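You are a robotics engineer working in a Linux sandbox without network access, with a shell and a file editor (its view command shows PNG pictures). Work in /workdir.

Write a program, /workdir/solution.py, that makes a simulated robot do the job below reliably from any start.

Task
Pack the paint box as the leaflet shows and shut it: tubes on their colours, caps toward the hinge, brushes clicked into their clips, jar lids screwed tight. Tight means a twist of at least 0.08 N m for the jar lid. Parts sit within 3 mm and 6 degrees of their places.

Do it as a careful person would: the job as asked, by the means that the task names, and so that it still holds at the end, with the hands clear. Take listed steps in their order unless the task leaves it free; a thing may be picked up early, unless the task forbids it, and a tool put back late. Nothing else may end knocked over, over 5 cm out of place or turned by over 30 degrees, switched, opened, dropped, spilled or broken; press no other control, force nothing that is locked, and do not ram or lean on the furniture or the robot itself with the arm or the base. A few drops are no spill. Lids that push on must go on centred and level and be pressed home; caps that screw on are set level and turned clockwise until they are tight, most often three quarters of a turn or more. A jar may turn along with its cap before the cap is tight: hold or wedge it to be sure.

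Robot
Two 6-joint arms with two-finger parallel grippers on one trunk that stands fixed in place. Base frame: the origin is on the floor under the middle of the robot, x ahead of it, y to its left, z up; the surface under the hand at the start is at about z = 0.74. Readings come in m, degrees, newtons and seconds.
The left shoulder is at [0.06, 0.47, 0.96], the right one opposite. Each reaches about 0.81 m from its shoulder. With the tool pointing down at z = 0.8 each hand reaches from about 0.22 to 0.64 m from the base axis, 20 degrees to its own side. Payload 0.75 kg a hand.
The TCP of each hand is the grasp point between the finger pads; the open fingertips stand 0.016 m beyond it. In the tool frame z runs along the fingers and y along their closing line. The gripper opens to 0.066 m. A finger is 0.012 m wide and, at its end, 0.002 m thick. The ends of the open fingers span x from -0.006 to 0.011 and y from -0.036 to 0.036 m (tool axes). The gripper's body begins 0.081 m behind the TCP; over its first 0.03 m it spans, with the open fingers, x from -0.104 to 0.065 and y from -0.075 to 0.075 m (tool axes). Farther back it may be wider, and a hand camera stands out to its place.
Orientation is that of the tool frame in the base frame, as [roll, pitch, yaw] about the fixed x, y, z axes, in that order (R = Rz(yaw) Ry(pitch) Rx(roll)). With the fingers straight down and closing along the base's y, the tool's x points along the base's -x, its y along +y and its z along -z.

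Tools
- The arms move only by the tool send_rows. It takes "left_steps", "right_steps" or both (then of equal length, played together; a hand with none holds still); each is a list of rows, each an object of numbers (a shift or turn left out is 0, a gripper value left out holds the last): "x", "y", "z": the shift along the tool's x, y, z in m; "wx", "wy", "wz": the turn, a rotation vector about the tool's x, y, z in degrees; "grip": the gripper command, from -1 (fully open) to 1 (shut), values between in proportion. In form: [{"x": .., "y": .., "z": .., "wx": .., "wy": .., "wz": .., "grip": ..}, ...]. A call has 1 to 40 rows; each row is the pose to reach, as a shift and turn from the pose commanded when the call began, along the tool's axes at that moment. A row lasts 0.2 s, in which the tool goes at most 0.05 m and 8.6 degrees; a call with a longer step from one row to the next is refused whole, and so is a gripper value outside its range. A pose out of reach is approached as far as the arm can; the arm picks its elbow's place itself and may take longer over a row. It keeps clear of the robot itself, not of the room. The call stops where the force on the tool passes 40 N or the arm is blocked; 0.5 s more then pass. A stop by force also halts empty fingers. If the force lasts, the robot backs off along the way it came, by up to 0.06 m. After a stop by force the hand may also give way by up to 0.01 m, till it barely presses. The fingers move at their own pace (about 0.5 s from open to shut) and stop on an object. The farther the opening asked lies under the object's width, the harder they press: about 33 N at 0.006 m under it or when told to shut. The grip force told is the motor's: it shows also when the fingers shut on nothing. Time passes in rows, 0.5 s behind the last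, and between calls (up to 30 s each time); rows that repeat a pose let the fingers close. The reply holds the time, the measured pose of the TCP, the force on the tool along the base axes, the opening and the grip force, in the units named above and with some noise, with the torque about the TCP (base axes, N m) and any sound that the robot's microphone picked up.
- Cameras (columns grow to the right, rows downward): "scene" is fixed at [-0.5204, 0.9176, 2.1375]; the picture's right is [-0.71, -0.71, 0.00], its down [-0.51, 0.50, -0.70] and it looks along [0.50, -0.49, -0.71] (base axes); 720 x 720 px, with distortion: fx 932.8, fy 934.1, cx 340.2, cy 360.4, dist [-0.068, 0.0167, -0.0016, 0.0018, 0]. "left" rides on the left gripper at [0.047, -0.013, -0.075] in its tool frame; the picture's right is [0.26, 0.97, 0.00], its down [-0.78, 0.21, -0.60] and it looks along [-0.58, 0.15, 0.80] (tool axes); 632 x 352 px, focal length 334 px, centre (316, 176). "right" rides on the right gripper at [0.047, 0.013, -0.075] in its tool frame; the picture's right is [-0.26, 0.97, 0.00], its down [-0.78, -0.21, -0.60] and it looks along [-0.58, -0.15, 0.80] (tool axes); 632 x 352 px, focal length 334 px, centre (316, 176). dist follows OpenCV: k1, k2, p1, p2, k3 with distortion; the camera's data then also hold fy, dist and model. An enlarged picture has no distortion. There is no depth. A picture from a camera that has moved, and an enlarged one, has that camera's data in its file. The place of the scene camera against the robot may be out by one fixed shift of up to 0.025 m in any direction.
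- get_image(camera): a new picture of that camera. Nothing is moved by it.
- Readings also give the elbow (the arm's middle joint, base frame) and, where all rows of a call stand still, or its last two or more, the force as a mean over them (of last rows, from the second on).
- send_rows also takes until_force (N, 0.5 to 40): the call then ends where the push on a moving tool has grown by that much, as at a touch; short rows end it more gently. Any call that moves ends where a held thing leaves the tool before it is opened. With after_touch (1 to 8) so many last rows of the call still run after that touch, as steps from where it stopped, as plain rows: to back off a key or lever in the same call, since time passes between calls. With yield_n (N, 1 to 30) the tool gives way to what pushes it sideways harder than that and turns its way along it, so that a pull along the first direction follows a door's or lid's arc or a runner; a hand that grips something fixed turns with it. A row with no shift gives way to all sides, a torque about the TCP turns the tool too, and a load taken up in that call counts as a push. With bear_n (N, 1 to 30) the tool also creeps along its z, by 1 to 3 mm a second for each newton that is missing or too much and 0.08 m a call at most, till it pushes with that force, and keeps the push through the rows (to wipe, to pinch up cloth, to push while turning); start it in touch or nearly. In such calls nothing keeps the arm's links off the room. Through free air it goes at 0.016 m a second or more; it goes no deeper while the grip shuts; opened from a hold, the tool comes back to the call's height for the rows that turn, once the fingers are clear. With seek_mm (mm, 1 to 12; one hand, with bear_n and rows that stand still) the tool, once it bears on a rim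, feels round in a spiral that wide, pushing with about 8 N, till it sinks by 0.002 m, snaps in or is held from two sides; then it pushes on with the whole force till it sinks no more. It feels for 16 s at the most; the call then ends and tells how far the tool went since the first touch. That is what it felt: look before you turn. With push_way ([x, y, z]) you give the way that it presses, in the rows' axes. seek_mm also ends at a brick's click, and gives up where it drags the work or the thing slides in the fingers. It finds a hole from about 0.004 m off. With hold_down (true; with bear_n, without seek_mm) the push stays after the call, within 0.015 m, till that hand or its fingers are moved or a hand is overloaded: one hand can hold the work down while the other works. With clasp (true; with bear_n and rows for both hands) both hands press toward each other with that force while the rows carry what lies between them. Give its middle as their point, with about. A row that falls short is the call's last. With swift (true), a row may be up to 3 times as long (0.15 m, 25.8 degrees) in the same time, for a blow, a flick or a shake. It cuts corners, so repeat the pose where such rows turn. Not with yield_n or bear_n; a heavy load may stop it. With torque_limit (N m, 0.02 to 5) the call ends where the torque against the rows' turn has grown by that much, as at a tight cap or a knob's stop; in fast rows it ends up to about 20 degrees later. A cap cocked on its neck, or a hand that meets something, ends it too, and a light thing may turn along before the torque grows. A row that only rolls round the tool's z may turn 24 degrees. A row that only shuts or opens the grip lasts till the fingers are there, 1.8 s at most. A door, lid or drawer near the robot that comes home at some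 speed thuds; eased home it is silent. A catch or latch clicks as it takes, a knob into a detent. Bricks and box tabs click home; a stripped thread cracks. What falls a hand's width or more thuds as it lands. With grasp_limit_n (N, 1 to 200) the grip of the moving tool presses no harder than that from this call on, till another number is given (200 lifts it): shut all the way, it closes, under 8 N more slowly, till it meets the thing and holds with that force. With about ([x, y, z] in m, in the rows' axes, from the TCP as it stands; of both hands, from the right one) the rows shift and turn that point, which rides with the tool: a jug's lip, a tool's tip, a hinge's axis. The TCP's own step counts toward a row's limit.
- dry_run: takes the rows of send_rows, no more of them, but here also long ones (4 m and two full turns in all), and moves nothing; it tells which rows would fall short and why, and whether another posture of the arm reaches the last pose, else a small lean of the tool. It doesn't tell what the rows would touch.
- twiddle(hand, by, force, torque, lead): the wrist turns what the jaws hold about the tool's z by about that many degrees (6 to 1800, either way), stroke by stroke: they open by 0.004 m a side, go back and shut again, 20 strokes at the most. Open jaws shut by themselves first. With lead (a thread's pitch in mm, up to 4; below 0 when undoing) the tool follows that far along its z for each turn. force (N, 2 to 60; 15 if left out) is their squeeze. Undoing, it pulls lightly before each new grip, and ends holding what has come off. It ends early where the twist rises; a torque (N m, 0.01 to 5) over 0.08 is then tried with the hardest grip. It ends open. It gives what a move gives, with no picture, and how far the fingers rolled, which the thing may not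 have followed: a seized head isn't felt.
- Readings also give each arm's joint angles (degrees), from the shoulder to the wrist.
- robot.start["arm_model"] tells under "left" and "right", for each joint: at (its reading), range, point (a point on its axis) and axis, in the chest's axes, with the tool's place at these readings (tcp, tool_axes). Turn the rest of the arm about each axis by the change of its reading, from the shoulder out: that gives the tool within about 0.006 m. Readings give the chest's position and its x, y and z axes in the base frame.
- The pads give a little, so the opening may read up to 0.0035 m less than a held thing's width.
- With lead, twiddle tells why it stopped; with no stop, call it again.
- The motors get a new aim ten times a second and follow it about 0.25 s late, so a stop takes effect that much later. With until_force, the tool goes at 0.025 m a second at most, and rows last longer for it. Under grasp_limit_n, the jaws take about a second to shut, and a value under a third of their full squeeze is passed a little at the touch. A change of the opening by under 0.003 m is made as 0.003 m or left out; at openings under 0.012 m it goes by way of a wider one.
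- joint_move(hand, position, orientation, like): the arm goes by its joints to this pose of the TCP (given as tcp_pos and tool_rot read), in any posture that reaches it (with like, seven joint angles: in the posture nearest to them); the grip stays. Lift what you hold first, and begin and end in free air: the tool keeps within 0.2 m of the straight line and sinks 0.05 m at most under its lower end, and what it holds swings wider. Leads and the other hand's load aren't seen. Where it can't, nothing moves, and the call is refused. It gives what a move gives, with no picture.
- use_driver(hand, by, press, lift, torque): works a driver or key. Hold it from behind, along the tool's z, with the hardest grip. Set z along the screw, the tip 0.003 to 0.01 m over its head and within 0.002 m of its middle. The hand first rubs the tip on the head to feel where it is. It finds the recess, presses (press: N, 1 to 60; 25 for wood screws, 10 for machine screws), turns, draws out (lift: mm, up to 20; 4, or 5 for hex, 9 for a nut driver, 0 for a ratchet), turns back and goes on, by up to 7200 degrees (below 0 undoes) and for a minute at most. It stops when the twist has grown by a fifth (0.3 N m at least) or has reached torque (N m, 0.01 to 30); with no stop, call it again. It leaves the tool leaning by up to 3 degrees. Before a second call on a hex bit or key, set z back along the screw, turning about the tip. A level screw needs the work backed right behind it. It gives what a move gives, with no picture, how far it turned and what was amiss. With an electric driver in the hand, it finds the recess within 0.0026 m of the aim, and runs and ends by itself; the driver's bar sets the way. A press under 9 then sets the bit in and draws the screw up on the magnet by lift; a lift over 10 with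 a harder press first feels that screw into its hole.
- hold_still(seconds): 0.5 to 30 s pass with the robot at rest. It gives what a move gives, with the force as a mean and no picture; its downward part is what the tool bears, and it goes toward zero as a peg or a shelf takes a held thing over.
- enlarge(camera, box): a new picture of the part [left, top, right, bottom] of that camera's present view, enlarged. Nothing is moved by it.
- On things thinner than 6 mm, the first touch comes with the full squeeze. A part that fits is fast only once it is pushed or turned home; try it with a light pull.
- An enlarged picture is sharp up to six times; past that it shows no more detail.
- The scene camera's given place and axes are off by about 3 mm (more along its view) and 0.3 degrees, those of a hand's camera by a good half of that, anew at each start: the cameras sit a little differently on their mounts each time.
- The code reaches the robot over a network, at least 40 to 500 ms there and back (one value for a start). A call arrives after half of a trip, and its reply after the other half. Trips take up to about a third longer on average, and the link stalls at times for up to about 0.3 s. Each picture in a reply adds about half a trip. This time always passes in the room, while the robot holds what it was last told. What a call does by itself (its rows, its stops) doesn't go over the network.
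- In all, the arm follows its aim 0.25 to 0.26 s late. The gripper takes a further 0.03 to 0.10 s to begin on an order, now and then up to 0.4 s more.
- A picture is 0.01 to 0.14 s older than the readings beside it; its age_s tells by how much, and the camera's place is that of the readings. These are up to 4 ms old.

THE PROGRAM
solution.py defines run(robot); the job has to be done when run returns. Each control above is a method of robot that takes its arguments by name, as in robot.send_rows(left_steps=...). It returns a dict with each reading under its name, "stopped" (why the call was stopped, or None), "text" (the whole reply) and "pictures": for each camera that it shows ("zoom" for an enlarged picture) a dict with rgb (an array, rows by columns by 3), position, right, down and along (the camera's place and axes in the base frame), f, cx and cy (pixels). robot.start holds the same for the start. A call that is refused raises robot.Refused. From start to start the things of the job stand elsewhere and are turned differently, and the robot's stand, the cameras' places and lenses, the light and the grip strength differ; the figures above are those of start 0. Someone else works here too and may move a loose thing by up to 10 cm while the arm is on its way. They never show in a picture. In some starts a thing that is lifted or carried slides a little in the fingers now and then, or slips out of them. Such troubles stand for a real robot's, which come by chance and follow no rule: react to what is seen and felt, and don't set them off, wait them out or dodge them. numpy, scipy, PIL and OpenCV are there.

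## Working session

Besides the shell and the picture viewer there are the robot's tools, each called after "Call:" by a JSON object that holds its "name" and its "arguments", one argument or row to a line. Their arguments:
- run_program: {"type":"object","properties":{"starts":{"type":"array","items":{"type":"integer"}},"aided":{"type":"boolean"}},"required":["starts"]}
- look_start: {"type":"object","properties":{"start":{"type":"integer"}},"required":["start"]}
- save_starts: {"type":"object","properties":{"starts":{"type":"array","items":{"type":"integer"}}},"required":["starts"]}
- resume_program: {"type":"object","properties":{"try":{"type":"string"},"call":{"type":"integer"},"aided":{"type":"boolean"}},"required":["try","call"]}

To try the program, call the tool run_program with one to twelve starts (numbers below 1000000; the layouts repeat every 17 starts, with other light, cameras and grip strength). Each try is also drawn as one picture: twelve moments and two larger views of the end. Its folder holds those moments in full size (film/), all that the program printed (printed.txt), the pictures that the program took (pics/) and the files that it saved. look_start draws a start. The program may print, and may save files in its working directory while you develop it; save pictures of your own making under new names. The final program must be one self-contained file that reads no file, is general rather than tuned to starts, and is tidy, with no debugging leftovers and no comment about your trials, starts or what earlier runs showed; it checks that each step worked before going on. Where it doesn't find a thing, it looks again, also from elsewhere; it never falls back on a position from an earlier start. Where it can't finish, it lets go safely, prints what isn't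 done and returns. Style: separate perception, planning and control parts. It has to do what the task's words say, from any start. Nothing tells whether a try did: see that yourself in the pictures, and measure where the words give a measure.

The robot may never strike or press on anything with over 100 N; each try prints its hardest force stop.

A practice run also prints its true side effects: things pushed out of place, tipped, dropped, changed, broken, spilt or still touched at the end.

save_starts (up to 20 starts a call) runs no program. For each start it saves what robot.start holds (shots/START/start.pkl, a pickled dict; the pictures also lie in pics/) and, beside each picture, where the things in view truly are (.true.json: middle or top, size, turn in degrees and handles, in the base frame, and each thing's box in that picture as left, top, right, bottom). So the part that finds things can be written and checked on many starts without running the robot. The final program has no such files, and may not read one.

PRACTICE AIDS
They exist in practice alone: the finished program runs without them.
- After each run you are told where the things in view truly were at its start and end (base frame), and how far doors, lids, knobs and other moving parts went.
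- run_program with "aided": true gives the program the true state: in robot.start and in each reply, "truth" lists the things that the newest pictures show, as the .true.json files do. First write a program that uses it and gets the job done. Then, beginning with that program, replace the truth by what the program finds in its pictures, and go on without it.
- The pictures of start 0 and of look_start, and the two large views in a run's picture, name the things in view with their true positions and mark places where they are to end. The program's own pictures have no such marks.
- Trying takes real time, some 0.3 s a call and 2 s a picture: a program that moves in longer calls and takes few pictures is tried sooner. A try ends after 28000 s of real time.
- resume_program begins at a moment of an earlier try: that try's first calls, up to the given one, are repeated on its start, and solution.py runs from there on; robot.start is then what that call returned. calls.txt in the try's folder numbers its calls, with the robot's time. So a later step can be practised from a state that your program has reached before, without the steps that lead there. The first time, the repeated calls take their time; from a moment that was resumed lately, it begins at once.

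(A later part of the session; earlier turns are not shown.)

```bash
cd /workdir && cat src/30_world.py
```

```text
class Calibration:
    """How the arms truly lie against their readings, learnt from pictures of the box, and the box's place.

    For each arm the state holds joint offsets, a shift of its base and an offset of its tool.
    """
    ARM = {"left": slice(0, 15), "right": slice(15, 30)}
    BOX = slice(30, 33)

    def __init__(self):
        self.state = np.zeros(33)
        self.spread = np.diag(np.square(([1.5] * 6 + [1, 1, 2] + [0.7] * 3 + [0.25] * 3) * 2 + [30, 30, 5]))
        self.mount = dict(MOUNT)

    @property
    def box(self):
        x, y, yaw = self.state[self.BOX]
        return level_pose(x, y, TABLE, yaw)

    def tool(self, side, joints, state=None):
        """The true pose of the tool at these read joints."""
        errors = (self.state if state is None else state)[self.ARM[side]]
        return shifted(tool_at(side, joints + errors[:6]), errors[6:9]) @ motion(errors[9:])

    def joints(self, side, tool):
        """The read joints at which the tool truly has this pose."""
        errors = self.state[self.ARM[side]]
        joints = joints_at(side, shifted(tool @ inverse(motion(errors[9:])), -errors[6:9]))
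        return joints - errors[:6]

    def put_box(self, frame, shift, angle):
        self.state[self.BOX] = *frame[:2, 3], yaw_of(frame)
        self.spread[self.BOX] = self.spread[:, self.BOX] = 0
        self.loosen_box(shift, angle)

    def loosen_box(self, shift, angle):
        self.spread[self.BOX, self.BOX] += np.diag(np.square([shift, shift, angle]))

    def rates(self, side, joints):
        """The box's pose in the tool frame, and how it changes with the state."""
        def seen(state):
            x, y, yaw = state[self.BOX]
            return inverse(self.tool(side, joints, state)) @ level_pose(x, y, TABLE, yaw)
        now, rates = seen(self.state), np.zeros((6, 33))
        for k in np.r_[self.ARM[side], self.BOX]:
            rates[:, k] = six_of(inverse(now) @ seen(self.state + 0.01 * np.eye(33)[k])) / 0.01
        return now, rates

    def noise(self, side, rates):
        at_tool = rates[:, self.ARM[side]][:, 9:]
        return at_tool @ spread_of([0.35] * 3 + [0.1] * 3) @ at_tool.T

    def box_spread(self, side, joints):
        """The covariance, in the box's axes, of where that hand will see the box."""
        _, rates = self.rates(side, joints)
        return rates @ self.spread @ rates.T + self.noise(side, rates)

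    def learn(self, side, joints, fit):
        """Takes in a sight of the box, unless it is at odds with what is known."""
        seen, before = inverse(self.tool(side, joints)) @ fit.pose, self.state
        for _ in range(3):
            expected, rates = self.rates(side, joints)
            surprise = six_of(inverse(expected) @ seen) + rates @ (self.state - before)
            weight = np.linalg.inv(rates @ self.spread @ rates.T + self.noise(side, rates) + 2 * fit.spread)
            gain = self.spread @ rates.T @ weight
            self.state = before + gain @ surprise
        if surprise @ weight @ surprise > 30:
            self.state = before
            return False
        self.spread = self.spread - gain @ rates @ self.spread
        self.spread = (self.spread + self.spread.T) / 2
        return True


class World:
    """What is known of the table and the things on it."""

    def __init__(self):
        self.calibration = Calibration()
        self.box, self.rest = new_thing("box"), new_thing("rest")
        self.cover = COVER_OPEN
        self.tubes = [new_thing("tube", colour) for colour in TUBE_COLOURS]
        self.brushes = [new_thing("brush", colour) for colour in BRUSH_RADIUS]
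        self.tin = new_thing("tin")
        self.jars = [new_thing("jar"), new_thing("jar")]
        self.lids = [new_thing("lid"), new_thing("lid")]
        self.parts = self.tubes + self.brushes + [self.tin] + self.jars + self.lids
        for tube, x in zip(self.tubes, SLOT_X):
            tube.seat = pose((x, -51.0, 17.5))
        for brush, y in zip(self.brushes, CLIP_Y):
            brush.seat = pose((-27, y, 21 + BRUSH_RADIUS[brush.colour]))
        for part, (x, y, _) in zip(self.jars + [self.tin], POCKETS):
            part.seat = pose((x, y, FLOOR + part.height))
        for lid, (x, y, _) in zip(self.lids, POCKETS):
            lid.seat = pose((x, y, 45.0))
        self.clear = np.zeros(CELLS.shape[:2], bool)
        self.clutter = ~self.clear
        self.edge, self.sightings = 215.0, np.zeros((2, len(CELLS)))
        self.unseen = self.on_table(CELLS).astype(float)

    def on_table(self, points, margin=0.0):
        """Whether points lie over the part of the table that the arms can work on, or within a margin of it."""
        x, y = points[..., 0], points[..., 1]
        return (x > self.edge - margin) & (x < max(730.0, self.edge + 440) + margin) & (np.abs(y) < 620 + margin)

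    def note_table(self, shown, bare):
        """The table's near edge is the nearest row of cells in which a good share has shown its colour."""
        self.sightings += np.array([shown, bare])[..., np.abs(CELLS[0, :, 1]) < 600].sum(2)
        rows = ndimage.binary_opening(self.sightings[1] > 0.25 * self.sightings[0] + 10, np.ones(6))
        if rows.any():
            self.edge = CELLS[rows.argmax(), 0, 0]
        if self.sightings[0, max(rows.argmax() - 5, 0)] > 60:
            self.unseen[CELLS[..., 0] < self.edge + 10] = 0
        self.mark_clear(bare | (footprint_distance(OPEN_BOX, self.box.pose, CELLS) < 50))

    def put_box(self, frame):
        self.box.pose = frame
        for part in self.parts:
            if part.in_box is not None:
                part.pose = frame @ part.in_box

    def put(self, thing, frame, doubt=math.inf):
        """Notes a thing's pose (None: it is lost). What lies in the box moves with it from then on."""
        thing.last = thing.last if thing.pose is None else thing.pose
        thing.pose, thing.doubt, thing.in_box = frame, doubt, None
        if frame is not None and (np.abs(apply(inverse(self.box.pose), frame[:3, 3])[:2]) < BOX_HALF).all():
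            thing.in_box = inverse(self.box.pose) @ frame
        elif doubt < 15:
            near = footprint_distance(thing.shape, frame, CELLS) < 24
            self.unseen[near] = 0
            self.mark_clear(near)

    def put_in_hand(self, thing, frame):
        thing.pose, thing.doubt, thing.in_box, thing.packed = frame, math.inf, None, False

    def mark_clear(self, cells):
        """Clutter is what has never been seen to be bare table or to lie by a known thing."""
        self.clear |= cells
        self.clutter = ndimage.binary_opening(~self.clear & (CELLS[..., 0] > self.edge + 20), np.ones((7, 7)))

    def put_rest(self):
        """The rest lies under the brushes, with the middle one over its middle."""
        frames = np.array([brush.pose for brush in self.brushes if brush.doubt < 15])
        if len(frames) == 3 and all(norm(frames[:, :3, 3] - frames[:, :3, 3].mean(0)) < 45):
            self.put(self.rest, level_pose(*frames[:, :2, 3].mean(0), TABLE, yaw_of(frames.sum(0))), 5)

    def level_of(self, thing, frame):
        """The height of a thing's middle by what it lies on at that place; None if it is astray in the box."""
        place = apply(inverse(self.box.pose), frame[:3, 3])
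        if (np.abs(place[:2]) < BOX_HALF).all():
            seated = norm((place - thing.seat[:3, 3])[:2]) < 7
            return TABLE + thing.seat[2, 3] + LOOSE * (thing.kind == "lid" and not thing.packed) if seated else None
        on_rest = self.rest.pose is None or footprint_distance(REST, self.rest.pose, frame[:2, 3]) < 0
        return TABLE + thing.height + REST_HEIGHT * (thing.kind == "brush" and on_rest)

    def with_box_at(self, frame):
        """A copy of the world in which the box stands elsewhere, and nothing lies there before it."""
        other = copy.copy(self)
        other.box, other.rest, *other.parts = map(copy.copy, [self.box, self.rest] + self.parts)
        other.put_box(frame)
        for part in other.known(other.rest):
            if part.in_box is None and footprint_distance(BOX, frame, part.pose[:2, 3]) < 25:
                part.pose = None
        return other

    def known(self, *skipped):
        return [thing for thing in [self.rest] + self.parts if thing.pose is not None and thing not in skipped]

    def bodies(self, *skipped):
        """The shape and pose of all that is known."""
        bodies = [(thing.shape, thing.pose) for thing in self.known(*skipped)]
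        if self.box.pose is not None:
            bodies.append((COVER, self.box.pose @ cover_at(self.cover)))
            if self.box not in skipped:
                bodies.append((BOX, self.box.pose))
        return bodies


class Eyes:
    """Takes pictures and keeps the world up to date from them."""

    def __init__(self, link, world):
        self.link, self.world, self.calibration = link, world, world.calibration
        self.masks, self.scene_shift = {}, None

    def robot_balls(self, side):
        joints = self.link.joints(side)
        elbow = arm_frames(side, joints)[0]
        upper = np.r_[np.linspace(SHOULDER[side], elbow, 8), np.linspace(SHOULDER[side] - 200 * Z, SHOULDER[side], 5)]
        return np.r_[arm_balls(side, joints, hand_balls(self.link.opening(side))), np.c_[upper, np.full(13, 50.0)]]

    def calibrate_mount(self, side):
        picture = self.link.picture(side)
        mount, agreement = fit_mount(picture, side, self.link.opening(side))
        self.calibration.mount[side] = mount if agreement > 0.5 else MOUNT[side]
        self.masks[side] = View(picture, self.calibration.mount[side])
        self.masks[side].hide_fingers(np.eye(4), WIDE)
        return agreement > 0.8

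    def hand_view(self, side):
        tool = self.calibration.tool(side, self.link.joints(side))
        view = View(self.link.picture(side), tool @ self.calibration.mount[side])
        view.side, view.tool = side, tool
        view.hide_fingers(tool, self.link.opening(side))
        view.hide_balls(self.robot_balls(SIDES[side == "left"]))
        view.balance(self.world)
        return view

    def scene_view(self, middle, radius):
        """An enlarged picture, from the fixed camera, of the table round a place."""
        whole = self.link.start["pictures"]["scene"]
        overview = View(whole, camera_of(whole))
        ring = np.array([(radius * math.cos(a), radius * math.sin(a), z) for a in np.arange(8) * np.pi / 4 for z in (0, 150)])
        pixels = overview.project(ring + (*middle[:2], TABLE))
        size = min(np.ptp(pixels, axis=0).max(), overview.size.min())
        corner = np.clip((pixels.min(0) + pixels.max(0) - size) / 2, 0, overview.size - size)
        picture = self.link.enlarged("scene", np.r_[corner, corner + size])
        view = View(picture, shifted(camera_of(picture), 0 if self.scene_shift is None else self.scene_shift))
        for side in SIDES:
            view.hide_balls(self.robot_balls(side))
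        view.balance(self.world)
        return view

    def spot_box(self, guess):
        """The box's pose as the fixed camera has it, sought ever farther from the guess; None if it isn't seen."""
        world = self.world
        shape = OPEN_BOX if world.cover else SHUT_BOX
        searches = [(level_pose(470, 0, TABLE, 0), 430, (270, 270, 180))]
        if guess is not None:
            searches[:0] = [(guess, 300, (0, 0, 0)), (guess, 300, (125, 125, 40))]
        view = None
        for frame, radius, reach in searches:
            if view is None or radius > 300:
                view = self.scene_view(frame[:3, 3], radius)
            if any(reach):
                model = dataclasses.replace(world.box, shape=shape)
                _, frame = match_colours(view, model, frame, reach, finer=1.5)
                _, frame = match_colours(view, model, frame, (19, 19, 13), finer=0.5)
            contents = [(part.shape, frame @ part.in_box) for part in world.parts if part.in_box is not None]
            fit = fit_edges(view, shape, frame, spread_of((15, 15, 1, 0.4, 0.4, 5)), contents, (12, 12, 5))
            if fit.support > 0.7 and fit.count > 60:
                return level_pose(*fit.pose[:2, 3], TABLE, yaw_of(fit.pose))
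        return None

    def find_box(self, guess=None):
        """Checks the box's place with the fixed camera, and tells whether it has been moved."""
        frame = self.spot_box(self.world.box.pose if guess is None else guess)
        if frame is None:
            raise Trouble("the box is not to be seen")
        far, angle = (math.inf, 0) if self.world.box.pose is None else gap(self.world.box.pose, frame)
        moved = far > 5 or angle > 1.5
        if moved:
            self.calibration.put_box(frame, *((18, 1.5) if self.scene_shift is None else (3, 0.7)))
            self.world.put_box(self.calibration.box)
            self.world.mark_clear(footprint_distance(OPEN_BOX, frame, CELLS) < 20)
        return moved

    def calibrate_scene(self):
        """Shifts the fixed camera so that it has the box where the hands have it."""
        frame = self.spot_box(self.world.box.pose)
        if frame is not None and gap(frame, self.world.box.pose)[0] < (50 if self.scene_shift is None else 8):
            self.scene_shift = self.world.box.pose[:3, 3] - frame[:3, 3] + (0 if self.scene_shift is None else self.scene_shift)

    def see_box(self, view):
        """Whether the box is found in a hand's view; then view.box is its pose as this view has it."""
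        world, calibration, joints = self.world, self.calibration, self.link.joints(view.side)
        spread, guess = calibration.box_spread(view.side, joints), calibration.box
        reach = 3 * np.sqrt(np.diag(spread))[[0, 1, 5]]
        if max(reach[:2]) > 12 or reach[2] > 5:
            others = [(part.shape, part.pose) for part in world.known() if part.in_box is None]
            _, guess = match_colours(view, world.box, guess, reach, others)
            _, guess = match_colours(view, world.box, guess, (12.1, 12.1, 8.1), others, 1 / 3)
        fit = fit_edges(view, BOX, guess, 3 * spread + spread_of((1.5, 1.5, 0.5, 0.15, 0.15, 0.4)),
                        world.bodies(world.box), np.clip(reach, (2.5, 2.5, 1), (9, 9, 4)))
        if fit.support < 0.66 or fit.count < 50:
            return False
        if not calibration.learn(view.side, joints, fit):
            calibration.loosen_box(10, 3)
            if not calibration.learn(view.side, joints, fit):
                return False
        world.put_box(calibration.box)
        tool = calibration.tool(view.side, joints)
        view.box = tool @ inverse(view.tool) @ fit.pose
        view.tool, view.camera = tool, tool @ calibration.mount[view.side]
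        return True

    def rate(self, view, thing, guess, spread, slack):
        """How well edges and colours agree on the thing near the guess (0 if they don't), and its pose."""
        others = self.world.bodies(thing)
        fit = fit_edges(view, thing.shape, guess, spread, others, slack)
        (score,), (share,) = colour_scores(view, thing, fit.pose, np.zeros((1, 3)), others)
        good = fit.count >= 14 and share > 0.3 and fit.support > 0.6 and score > 0.25
        return (fit.support + score + 0.25 * min(share - 0.8, 0)) * good, fit.pose

    def confirm(self, view, thing, guess, spread, slack, least=1.15):
        """The thing's pose near the guess, either way round, or None."""
        rating, frame = self.rate(view, thing, guess, spread, slack)
        if thing.period == 360 and 0 < rating < 1.6:
            rating, frame = max((rating, frame), self.rate(view, thing, frame @ HALF_TURN, spread, slack), key=first_of)
        return frame if rating > least else None

    def share_shown(self, view, thing, frame):
        return colour_scores(view, thing, frame, np.zeros((1, 3)), self.world.bodies(thing))[1][0]

    def doubt_in(self, view, thing, frame):
        """How far off a pose found in this view may be; a thing that is partly hidden may be misread."""
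        far = norm(frame[:3, 3] - view.eye)
        hidden = max(0.0, 0.85 - self.share_shown(view, thing, frame))
        return (12.0 if view.side is None else 1.0 + far / 80) + hidden * (far > 220) * 90

    def see(self, view, thing):
        """Whether the thing is found at or near its known pose, which is then brought up to date."""
        guess, level = thing.pose, self.world.level_of(thing, thing.pose)
        turns = 8 if thing.period > 1 else 0.1
        if level is None:
            spread = spread_of((8, 8, 2, 3, 3, turns))
        else:
            guess, spread = level_pose(*guess[:2, 3], level, yaw_of(guess)), spread_of((8, 8, 0.1, 0.2, 0.2, turns))
        slack = (5, 5, 5 * (thing.period > 1))
        frame = self.confirm(view, thing, guess, spread, slack) if thing.doubt < 8 else None
        if frame is None:
            reach = 14 + 1.5 * min(thing.doubt, 30)
            _, guess = match_colours(view, thing, guess, (reach, reach, 16), self.world.bodies(thing))
            frame = self.confirm(view, thing, guess, spread, slack)
        if frame is not None:
            self.world.put(thing, frame, self.doubt_in(view, thing, frame))
        return frame is not None

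    def seek(self, view, thing):
        """Whether the thing is found anywhere on the table in this view."""
        world = self.world
        cells = world.on_table(CELLS, 30) & (footprint_distance(BOX, world.box.pose, CELLS) > 0)
        rivals = [other for other in world.known(thing) if "brush" not in (other.kind, thing.kind)]
        for other in rivals:
            cells &= footprint_distance(other.shape, other.pose, CELLS) > 0
        if view.side is not None:
            cells &= norm(at_level(CELLS, TABLE) - view.eye) < 620
        spread = spread_of((8, 8, 0.5, 0.3, 0.3, 8 if thing.period > 1 else 0.1))
        level = TABLE + thing.height + REST_HEIGHT * (thing.kind == "brush")
        for score, guess in search(view, thing, cells, level, world.bodies(thing)):
            guess = pose(view.on_level(view.project(guess[None, :3, 3]), world.level_of(thing, guess) or level)[0],
                         guess[:3, :3])
            frame = self.confirm(view, thing, guess, spread, (4, 4, 5 * (thing.period > 1)), 1.3) if score > 0.33 else None
            if frame is not None and all(footprint_distance(o.shape, o.pose, frame[:2, 3]) > 4 for o in rivals):
                self.world.put(thing, frame, self.doubt_in(view, thing, frame))
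                return True
        return False

    def see_bare_table(self, view):
        """Notes where the table is bare; gives the cells that the view shows and those of them that are bare."""
        points, box = at_level(CELLS, TABLE), self.world.box.pose
        rows, columns = view.index(view.project(points))
        shown = (view.free[rows, columns] > 0) & (norm(points - view.eye) < (750 if view.side else math.inf))
        hiding = [(BOX_HULL, box), (COVER_HULL, box @ cover_at(self.world.cover))]
        shown[shown] = cast_into(view.eye, unit(points[shown] - view.eye), hiding)[3] < 0
        bare = shown & (view.likeness()[COLOUR["table"], rows, columns] > 0.4)
        self.world.note_table(shown, bare)
        return shown, bare

    def take_stock(self, view):
        """Looks for everything in a view from high up. Small patches amid bare table stay worth another look."""
        world = self.world
        if view.side is not None:
            self.see_box(view)
        shown, bare = self.see_bare_table(view)
        for thing in world.parts:
            if thing.pose is None:
                self.seek(view, thing)
            elif thing.in_box is None and thing.doubt > 12 and self.doubt_in(view, thing, thing.pose) < thing.doubt:
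                if not self.see(view, thing):
                    world.put(thing, None)
                    self.seek(view, thing)
        if world.rest.pose is None:
            world.put_rest()
        inner = ndimage.binary_erosion(shown, iterations=4)
        world.unseen[inner] *= np.where(ndimage.binary_closing(bare, iterations=10), 0.6, 0.04)[inner]
        world.unseen[ndimage.binary_erosion(bare, iterations=2)] = 0

    def see_held(self, view, thing, held):
        """The pose of a held thing in the tool frame, starting from the one expected; None if it doesn't show."""
        guess, others = view.tool @ held, self.world.bodies(thing)
        axes, slack = held[:3, :3].T, np.abs(held[:3, :3].T @ (7, 0, 0)) * (1, 1, 0)
        if thing.period == 1:
            slack = (4, 4, 0)
        fits = [fit_edges(view, thing.shape, guess, spread_of(sigmas, axes), others, shifts)
                for sigmas, shifts in (((1.5, 0.5, 0.1, 0.2, 0.2, 0.7), None), ((5, 0.7, 2, 0.5, 5, 2), slack))]
        fit = fits[fits[1].support > fits[0].support + 0.15]
        return inverse(view.tool) @ fit.pose if fit.support > 0.55 and fit.count >= 12 else None


def camera_of(picture):
    axes = Rotation.from_matrix(np.c_[picture["right"], picture["down"], picture["along"]]).as_matrix()
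    return pose(1000 * np.array(picture["position"]), axes)
```

```bash
cd /workdir && cat src/40_plan.py src/45_ways.py
```

```text
# ======================================================================================
# Planning
# ======================================================================================

TALL = 240.0


class Solids:
    """Blocks that the arm has to keep clear of."""

    def __init__(self):
        self.axes, self.middles, self.halves = np.zeros((0, 3, 3)), np.zeros((0, 3)), np.zeros((0, 3))

    def add(self, frame, bounds):
        bounds = np.asarray(bounds, float).reshape(-1, 2, 3)
        self.axes = np.r_[self.axes, np.tile(frame[:3, :3], (len(bounds), 1, 1))]
        self.middles = np.r_[self.middles, apply(frame, bounds.mean(1))]
        self.halves = np.r_[self.halves, (bounds[:, 1] - bounds[:, 0]) / 2]
        return self

    def distances(self, points, which):
        beyond = np.abs((points[None] - self.middles[which, None]) @ self.axes[which]) - self.halves[which, None]
        return norm(np.maximum(beyond, 0)) + np.minimum(beyond.max(2), 0)

    def clearance(self, balls, enough=30.0):
        """The least distance from the balls to any block, up to what is enough."""
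        probes = balls[::9]
        reach = (norm(balls[:, None, :3] - probes[:, :3]) + balls[:, 3:]).min(1).max() if len(self.axes) > 12 else 1e9
        near = self.distances(probes[:, :3], slice(None)).min(1) < reach + enough
        return float((self.distances(balls[:, :3], near) - balls[:, 3]).min(initial=enough))


def solids_of(world, *skipped, detailed=False):
    """The room, the known things, and tall blocks wherever the table isn't known to be bare."""
    table, stand = ((-500, -1200, 0), (1500, 1200, TABLE)), ((-500, -700, 0), (165, 700, TABLE + 40))
    beyond = [((-500, low, 0), (1500, low + 400, 2000)) for low in (-1180, 800)]
    solids = Solids().add(np.eye(4), [table, stand, ((world.edge + 690, -900, 0), (1500, 900, 2000))] + beyond)
    for shape, frame in world.bodies(*skipped):
        whole = (shape.bounds[:, 0].min(0), shape.bounds[:, 1].max(0))
        solids.add(frame, shape.bounds[:len(BOX_SOLID)] if detailed or shape is COVER else whole)
    tiles = world.clutter[:160].reshape(32, 5, 72, 5).mean((1, 3)) > 0.3
    for row, filled in enumerate(tiles):
        for first, last in np.flatnonzero(np.diff(np.r_[0, filled, 0])).reshape(-1, 2):
            low, high = CELLS[5 * row, 5 * first] - 2, CELLS[5 * row + 4, 5 * last - 1] + 2
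            solids.add(np.eye(4), ((*low, TABLE), (*high, TABLE + TALL)))
    return solids


def with_load(hand, thing, held):
    """The hand's balls together with points all over the thing that it holds."""
    points = grid(*(np.linspace(-half, half, max(2, int(half / 7))) for half in thing.shape.half))
    return np.r_[hand, np.c_[apply(held, points), np.zeros(len(points))]]


def joint_cost(start, end):
    return norm((end - start) * (1, 1, 1, 0.3, 0.3, 0.12))


def route(side, start, end, hand, solids):
    """Joint waypoints from start to end that keep clear of the solids, raised or drawn back as needed."""
    def room(joints):
        return solids.clearance(arm_balls(side, joints, hand))

    def aside(joints, up, back):
        tool = tool_at(side, joints)
        return joints_at(side, shifted(tool, Z * up + back * unit((SHOULDER[side] - tool[:3, 3]) * (1, 1, 0))))

    ends = [(tool_at(side, joints)[:3, 3], room(joints)) for joints in (start, end)]
    verdicts = {}

    def passable(first, second):
        key = first.tobytes() + second.tobytes()
        if key not in verdicts:
            count = max(1, math.ceil(np.abs((second - first) / (1.6, 1.6, 1.6, 4, 4, 8)).max()))
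            order = sorted(range(1, count + 1), key=lambda k: -(k & -k))
            verdicts[key] = all(room(joints) >= margin(joints) for joints in (first + (second - first) * k / count for k in order))
        return verdicts[key]

    def margin(joints):
        place = tool_at(side, joints)[:3, 3]
        return min(22.0, *(min(0.75 * left, left - 1) + 0.15 * norm(place - spot) for spot, left in ends))

    moves = list(itertools.product((0, 40, 90, 150, 220, 290), (0, 60, 130, 210, 300)))
    leaving, coming = ([joints] + [q for q in (aside(joints, *move) for move in moves[1:])
                                   if joint_room(q) > -2 and np.abs(q - joints).max() < 100] for joints in (start, end))
    ways = sorted(((start, a, b, end) for a in leaving for b in coming),
                  key=lambda way: sum(map(joint_cost, way, way[1:])))
    for way in ways:
        if all(passable(way[k], way[k + 1]) for k in (0, 2, 1)):
            return list(way[1:])
    raise Trouble("the arm has no free way")


def viewpoint(side, mask, points, distance, now, world, solids, used=()):
    """A tool pose from which a hand's camera sees the points well, with its merit; (None, -inf) if there is none."""
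    middle, hand = points.mean(0), hand_balls(WIDE)
    view, mount = copy.copy(mask), mask.camera
    sight = unit(np.array([0.0, -0.25, 1.0]))
    aim = pose(rotation=turn(unit(np.cross(sight, Z)) * angle_between(sight, Z)))
    home = math.degrees(math.atan2(*(SHOULDER[side] - middle)[1::-1]))
    slants = [(0, 0)] + [(tilt, home + off) for tilt in (15, 30, 45) for off in (-100, -50, 0, 50, 100)]
    cover, options = [(COVER, world.box.pose @ cover_at(world.cover))], []
    for (tilt, heading), roll, far in itertools.product(slants, range(0, 360, 30), (distance, 0.85 * distance)):
        axes = turn(Z * heading) @ turn(Y * tilt) @ turn(Z * roll) @ DOWN
        view.camera = pose(middle - axes[:, 2] * far, axes) @ aim
        tool = view.camera @ inverse(mount)
        joints = joints_at(side, tool)
        if joint_room(joints) < 4:
            continue
        shown = view.shows(points) & (cast_into(view.eye, unit(points - view.eye), cover)[3] < 0)
        merit = shown.mean() - 0.12 * (tilt / 45) ** 2 - 0.0012 * joint_cost(now, joints)
        merit -= sum(0.5 * math.exp(-(joint_cost(other, joints) + 0.2 * abs(other[5] - joints[5])) / 35) for other in used)
        options.append((merit, tool, joints))
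    for merit, tool, joints in sorted(options, key=lambda option: -option[0]):
        if solids.clearance(arm_balls(side, joints, hand)) >= 25:
            return tool, merit
    return None, -math.inf


@dataclass
class Manner:
    """How a kind of part is held: where, how deep and how hard, the play of the open fingers on taking it
    and on letting go, how high over its seat it is lined up, and the turns of the hand that will do."""
    point: tuple
    depth: float
    force: float
    play: float
    parting: float
    entry: float
    yaws: tuple
    pitches: tuple
    rolls: tuple = (0,)


def both_ways(*angles):
    return (0,) + tuple(s * angle for angle in angles for s in (1, -1))


MANNERS = {
    "tube": Manner((0, 8, 0), 3.0, 8, 17, 4, 14, (90, 270), both_ways(12, 24, 35, 46), both_ways(8, 16, 22, 29)),
    "brush": Manner((0, 0, 0), 2.5, 200, 17, 8, 11, (0, 180), both_ways(15, 25, 34, 42), both_ways(8, 14, 20)),
    "tin": Manner((0, 0, 9.5), 3.0, 20, 16, 5, 14.5, (0, 90, 180, 270), both_ways(8, 16, 25, 35)),
    "jar": Manner((0, 0, 0), 3.0, 20, 18, 6, 14.5, (0, 90, 180, 270), both_ways(8, 16, 25, 35)),
    "lid": Manner((0, 0, 0), 1.5, 15, 18, 10, 7.5, tuple(range(0, 360, 30)), both_ways(12, 24, 35))}
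HOVER, BACK, LIFT = 44.0, 70.0, 55.0


@dataclass(eq=False)
class Grasp:
    """The tool's pose in a thing's frame, the width between the pads, the opening to come with, and a cost."""
    tool: np.ndarray
    width: float
    opening: float
    cost: float


@dataclass
class Way:
    """Which hand takes a thing how, and where it goes: to a pose in the box's frame, or to one on the table."""
    thing: Thing
    side: str
    grasp: Grasp
    goal: np.ndarray


def tool_on(point, depth, yaw, pitch=0, roll=0):
    """The tool with its fingertips so deep beyond a point."""
    return pose(point, turn(Z * yaw) @ turn(X * roll) @ turn(Y * pitch) @ DOWN) @ pose(Z * depth - PAD)


def backed(tool, distance):
    return tool @ pose(-Z * distance)


def grasps_of(thing):
    manner, grasps = MANNERS[thing.kind], []
    for yaw in manner.yaws:
        across = turn(Z * yaw)[:, 1]
        width = 2 * float(99 - thing.shape.cast(manner.point + 99 * across, -across[None])[0][0])
        for pitch, roll in itertools.product(manner.pitches, manner.rolls):
            cost = (pitch / 20) ** 2 + (roll / 14) ** 2 + 2.0 * (thing.kind == "brush" and yaw == 180)
            depth = manner.depth - abs(roll) / 30 - abs(pitch) / 25
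            tool = tool_on(manner.point, depth, yaw, pitch, roll)
            grasps.append(Grasp(tool, width, min(WIDE, width + manner.play - abs(roll) / 4), cost))
    return grasps


def strain(side, tools, hand, solids, graze=0.8):
    """What speaks against the arm's going through these poses; infinite if it can't."""
    joints = []
    for tool in tools:
        joints.append(joints_at(side, tool))
        if joint_room(joints[-1]) < 0.5 or np.abs(joints[-1] - joints[max(len(joints) - 2, 0)]).max() > 70:
            return math.inf
    room = min(solids.clearance(arm_balls(side, each, hand), 3.0) for each in joints)
    return math.inf if room < -graze else 2.0 * (3 - room) + 0.6 * max(0.0, 10 - min(map(joint_room, joints)))


def taking_strain(side, thing, frame, grasp, solids):
    tool = frame @ grasp.tool
    near_robot = max(0.0, 275 - frame[0, 3]) * (tool[0, 2] + 0.6) / 4
    tools = (backed(tool, BACK), tool, shifted(tool, Z * LIFT))
    return near_robot + strain(side, tools, hand_balls(grasp.opening), solids, graze=2.0)


def putting_strain(side, thing, frame, grasp, solids):
    tool = frame @ grasp.tool
    hand = hand_balls(grasp.width + MANNERS[thing.kind].parting / 3)
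    return strain(side, (shifted(tool, Z * HOVER), tool, backed(tool, LIFT)), hand, solids)


def cheapest_first(options, further_cost):
    """Goes through (cost, option) pairs by total cost; the further cost is worked out only when it is needed."""
    waiting = []
    for index, (cost, option) in enumerate(sorted(options, key=first_of) + [(math.inf, None)]):
        while waiting and waiting[0][0] <= cost:
            yield heapq.heappop(waiting)[2]
        if option is not None and (total := cost + further_cost(option)) < math.inf:
            heapq.heappush(waiting, (total, index, option))


def seats_of(thing):
    """The poses in the box that will do for a thing, each with a cost. A brush is round, so it may be rolled."""
    if thing.kind == "brush":
        return [(abs(roll) / 1.5, thing.seat @ pose(rotation=turn(X * roll))) for roll in both_ways(10, 20, 30)]
    return [(0, thing.seat @ level_pose(0, 0, 0, yaw)) for yaw in np.arange(0, 360, max(thing.period, 45))]


def ways_to_seat(world, thing, from_here=True):
    """The ways to put a thing into its seat, the best first; from here: those that can take it where it lies."""
    solids = solids_of(world, thing, detailed=True)

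    @functools.cache
    def taking(side, grasp):
        return taking_strain(side, thing, thing.pose, grasp, solids) if from_here else 0.0

    def further_cost(way):
        cost = taking(way.side, way.grasp)
        if cost < math.inf:
            cost += putting_strain(way.side, thing, world.box.pose @ way.goal, way.grasp, solids)
        return cost

    choices = itertools.product(SIDES, grasps_of(thing), seats_of(thing))
    return cheapest_first([(grasp.cost + cost, Way(thing, side, grasp, seat)) for side, grasp, (cost, seat) in choices],
                          further_cost)


def takings(world, thing):
    """The hands and grasps that can take a thing where it lies, the best first."""
    solids = solids_of(world, thing, detailed=True)
    return cheapest_first([(grasp.cost, (side, grasp)) for side in SIDES for grasp in grasps_of(thing)],
                          lambda option: taking_strain(option[0], thing, thing.pose, option[1], solids))


def free_poses(world, thing, sides, box_poses):
    """Poses on bare table, clear of the box at all these poses, those within easy reach of the hands first."""
    room = ndimage.distance_transform_edt(world.on_table(CELLS) & ~world.clutter) * CELL
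    for shape, frame in [(other.shape, other.pose) for other in world.known(thing)] + [(OPEN_BOX, b) for b in box_poses]:
        room = np.minimum(room, footprint_distance(shape, frame, CELLS))
    places = grid(np.arange(290, 680, 20), np.arange(-600, 601, 20), np.arange(0, 360, 30))
    probes = grid(*(np.linspace(-half, half, 2 + int(half / 12)) for half in thing.shape.half[:2])) @ (1, 1j)
    probes = (places[:, :2] @ (1, 1j))[:, None] + np.exp(1j * np.radians(places[:, 2:])) * probes
    cells = (np.array([probes.real, probes.imag]) - CELLS[0, 0, :, None, None]) / CELL
    room = ndimage.map_coordinates(room, cells, order=1).min(1)
    cost = 0.15 * norm(places[:, :2] - world.box.pose[:2, 3]) + 4 * np.maximum(45 - room, 0)
    cost += sum(np.abs(norm(places[:, :2] - SHOULDER[side][:2]) - 400) ** 2 / 120 for side in sides)
    best = [k for k in np.argsort(cost) if room[k] > 22]
    return [level_pose(x, y, TABLE + thing.height, yaw) for x, y, yaw in places[best[:120] + best[120:1500:7]]]


def ways_aside(world, thing, box_poses, holds=None):
    """Ways to a free spot from where the thing can go to its seat once the box is at the last of these poses."""
    later = world.with_box_at(box_poses[-1])
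    twin = later.parts[world.parts.index(thing)]
    solids, solids_later = solids_of(world, thing, detailed=True), solids_of(later, twin, detailed=True)
    onward = list(itertools.islice(ways_to_seat(later, twin, from_here=False), 16))

    @functools.cache
    def goals(side):
        return free_poses(world, thing, (side, onward[0].side if onward else side), box_poses)

    @functools.cache
    def leads_on(side, index):
        return not onward or any(taking_strain(way.side, thing, goals(side)[index], way.grasp, solids_later) < 6
                                 for way in onward)

    for side, grasp in itertools.islice(holds or takings(world, thing), 16):
        costs = ((putting_strain(side, thing, goal, grasp, solids), index) for index, goal in enumerate(goals(side)))
        index = next((index for cost, index in costs if cost < 7.5 and leads_on(side, index)), None)
        if index is not None:
            yield Way(thing, side, grasp, goals(side)[index])


def cut_off(world, box):
    """The loose parts that can be taken now but not with the box at that pose."""
    later = world.with_box_at(box)
    return [part for part, twin in zip(world.parts, later.parts) if twin.pose is not None and twin.in_box is None
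            and not any(takings(later, twin)) and any(takings(world, part))]


# The box is worked on where both hands reach all over it, with its hinge away from the robot.
HANDY_Y, HANDY_YAW = (-20.0, 0.0, 20.0, 40.0, 60.0, 80.0, 100.0, 120.0), -90.0
SWEPT = Shape([block((-148, 148), (-132, 138), (0, 1), "wood")])


def handy_x(world):
    return max(355.0, world.edge + 100) + np.array([0.0, 15.0])


def is_handy(world):
    (near, far), box = handy_x(world), world.box.pose
    return (near - 14 < box[0, 3] < far + 12 and HANDY_Y[0] - 10 < box[1, 3] < HANDY_Y[-1] + 10
            and abs(wrap(yaw_of(box) - HANDY_YAW)) < 6)


def box_path(corners):
    """Poses of the box, a small step apart, through (x, y, yaw) corners."""
    path = [corners[0]]
    for start, end in itertools.pairwise(np.array(corners)):
        count = math.ceil(max(norm((end - start)[:2]) / 35, abs(end[2] - start[2]) / 18))
        path += list(np.linspace(start, end, count + 1)[1:])
    return [level_pose(x, y, TABLE, yaw) for x, y, yaw in path]


def box_paths(world):
    """Paths that bring the box to hand and touch nothing but parts, each with its cost and the parts in its way."""
    start = (*world.box.pose[:2, 3], yaw_of(world.box.pose))
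    short = wrap(HANDY_YAW - start[2])
    fixed = np.concatenate([apply(thing.pose, grid(*(np.linspace(-half, half, 7) for half in thing.shape.half[:2]), (0,)))
                            for thing in [world.rest] + world.brushes if thing.pose is not None and thing.in_box is None]
                           + [np.full((1, 3), 1e4)])[:, :2]
    tall = np.r_[CELLS[world.clutter & ~ndimage.binary_erosion(world.clutter)][::3], grid((165,), np.arange(-400, 400, 20))]
    loose = [part for part in world.known(world.rest, *world.brushes) if part.in_box is None]
    probes = np.array([apply(part.pose, part.shape.half * np.c_[grid((-1, 1), (-1, 0, 1)), np.zeros(6)])[:, :2]
                       for part in loose]).reshape(-1, 6, 2)
    known = {}

    def room(frame):
        key = frame.round(3).tobytes()
        if key not in known:
            known[key] = np.r_[min(footprint_distance(SWEPT, frame, fixed).min(), footprint_distance(OPEN_BOX, frame, tall).min()),
                               footprint_distance(SWEPT, frame, probes).min(1)]
        return known[key]

    options = []
    pivots = [start[:2]] + list(itertools.product(handy_x(world)[0] + np.arange(35, 180, 35), range(-60, 190, 40)))
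    for (x, y), angle in itertools.product(itertools.product(handy_x(world), HANDY_Y), {short, short - math.copysign(360, short)}):
        end = (x, y, start[2] + angle)
        ways = [[start, end]] * (abs(angle) < 100)
        ways += [[start, (*pivot, start[2]), (*pivot, end[2]), end] for pivot in pivots if abs(angle) < 230]
        for corners in ways:
            path = box_path(corners)
            rooms = np.array([room(frame) for frame in path])
            wanted = np.minimum(20, rooms[0, 0] - 3 + 4 * np.arange(len(path)))
            if (rooms[:, 0] >= wanted).all():
                in_way = [part for part, left in zip(loose, rooms[1:, 1:].min(0) - np.minimum(rooms[0, 1:] - 2, 18)) if left < 0]
                cost = len(path) + 3 * len(in_way) + abs(y - 35) / 15 + max(0, 40 - rooms[1:, 0].min()) / 5
                options.append((cost, path, in_way))
    return sorted(options, key=first_of)


def box_grasps():
    """Holds on the box: across the two dividers of a slot, or on a wall."""
    spots = [((x, y, 14), 3.5, 90, 36, abs(x - 7) / 50 + abs(y + 16) / 50) for x in SLOT_X[1:6] for y in (-16, -65)]
    spots += [((x, y, 29), 5, 90, 8, 5) for x, y in ((-144, 0), (-144, -70), (-144, 60), (144, -20), (144, -75), (144, 50))]
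    spots += [((x, -106.5, 29), 3, 0, 8, 5) for x in (-90, 0, 90)]
    return [Grasp(tool_on(point, depth, yaw + flip, pitch), width, width + 15, cost + (pitch / 20) ** 2)
            for point, depth, yaw, width, cost in spots for flip in (0, 180) for pitch in both_ways(15, 30, 42)]


def plan_drag(world):
    """How to move the box next: a way whose goal is the part of a path that its hold is good for,
    the whole path, and the parts that lie on it."""
    solids, verdicts = {}, {}

    def holds_on(side, grasp, before, frame):
        """The hand leads the box in a turn, as the pads give way."""
        place = frame.round(2).tobytes()
        key = (side, id(grasp), before.round(2).tobytes(), place)
        if place not in solids:
            solids[place] = solids_of(world.with_box_at(frame), detailed=True)
        if key not in verdicts:
            lead = np.clip(2 * wrap(yaw_of(frame) - yaw_of(before)), -28, 28)
            tool, tips = frame @ grasp.tool, apply(frame @ grasp.tool, PAD)
            tools = (before @ grasp.tool, tool, level_pose(*tips, lead) @ pose(-tips) @ tool)
            verdicts[key] = keeps_up(side, tools, solids[place])
        return verdicts[key]

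    now, holds = solids_of(world, detailed=True), []
    for side, grasp in itertools.product(SIDES, box_grasps()):
        tool = world.box.pose @ grasp.tool
        cost = grasp.cost + strain(side, (backed(tool, BACK), tool), hand_balls(grasp.opening), now) / 3
        if cost < math.inf and keeps_up(side, (tool, tool), now) and apply(tool, PAD)[0] > 275:
            holds.append((cost, side, grasp))
    best = (math.inf, None)
    paths = box_paths(world)
    for (cost, path, in_way), (more, side, grasp) in itertools.product(paths[:8] + paths[8:200:8], sorted(holds, key=first_of)):
        count = 1
        while cost + more < best[0] and count < len(path) and holds_on(side, grasp, *path[count - 1:count + 1]):
            count += 1
        total = cost + more + 5 * (count < len(path)) + 0.6 * (len(path) - count)
        if count >= min(3, len(path)) and total < best[0]:
            best = (total, (Way(world.box, side, grasp, path[1:count]), path, in_way))
    if best[1] is None:
        raise Trouble("there is no way to bring the box to hand")
    way, path, in_way = best[1]
    return way, path, in_way or cut_off(world, path[-1])


def keeps_up(side, tools, solids):
    """Whether the arm can go on through these poses with room to spare above the fingers."""
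    joints = np.array([joints_at(side, tool) for tool in tools])
    if min(map(joint_room, joints[1:])) < 3 or np.abs(np.diff(joints, axis=0)).max() > 60 or tools[-1][0, 3] < 275:
        return False
    upper = hand_balls(WIDE)[hand_balls(WIDE)[:, 2] < -45]
    return all(solids.clearance(arm_balls(side, each, upper), 15.0) >= 15 for each in joints[1:])


# As the lid comes down one finger bears its side edge. Each step has the lid's angle, how far that
# fingertip reaches past the edge, the opening, and the gap between the edge and that finger.
SHUTTING = ((105, -45, 62, 18), (105, -15, 62, 18), (105, 17, 62, 18), (105, 17, 38, 7), (97, 16, 38, 0),
            (86, 16, 38, 0), (75, 16, 40, 0), (64, 16, 46, 0), (50, 16, 56, 0), (35, 16, 60, 0), (20, 16, 62, 0),
            (11, 15, 62, 0), (6.5, 12, 62, 0), (4, 7.5, 62, 0), (2.4, 3, 62, 0), (1.2, -1, 62, 0), (0.8, -7, 62, 0),
            (0.8, -45, 62, 0))


def shutting_tools(box, edge, radius, slant, flip):
    """The tool's poses for the steps that ease the lid down by its left (-1) or right (1) edge."""
    tools, along = [], box[:3, :3] @ turn(Y * edge * slant) @ -Z
    for angle, reach, opening, play in SHUTTING:
        cover = box @ cover_at(angle)
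        up = unit(np.cross(along, cover[:3, 1])) * -edge
        up *= np.sign(up @ cover[:3, 2])
        tips = apply(cover, (edge * BOX_HALF[0], HINGE[1] - radius, RIM)) + up * (opening / 2 - play) + along * reach
        tools.append(pose(tips, np.c_[np.cross(flip * up, along), flip * up, along]) @ pose(-PAD))
    return tools


def plan_shutting(world):
    """The hand and the choices for shutting_tools that suit the arm best."""
    bare, options = world.with_box_at(world.box.pose), []
    upper = hand_balls(WIDE)[hand_balls(WIDE)[:, 2] < -20]
    solids = {}
    for bare.cover, *_ in SHUTTING:
        solids[bare.cover] = solids_of(bare, detailed=True)
    for side, *choice in itertools.product(SIDES, (-1, 1), (195, 175, 150), (45, 38, 52), (1, -1)):
        joints = np.array([joints_at(side, tool) for tool in shutting_tools(world.box.pose, *choice)])
        range_left = min(map(joint_room, joints))
        if range_left > 0 and np.abs(np.diff(joints, axis=0)).max() < 60:
            room = min(solids[step[0]].clearance(arm_balls(side, each, upper), 8.0) for step, each in zip(SHUTTING, joints))
            options.append((min(range_left, 10) + 2 * room + choice[1] / 10 - abs(choice[2] - 45) / 4, side, choice))
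    if not options:
        raise Trouble("no hand can bring the lid down")
    return max(options, key=first_of)[1:]
```

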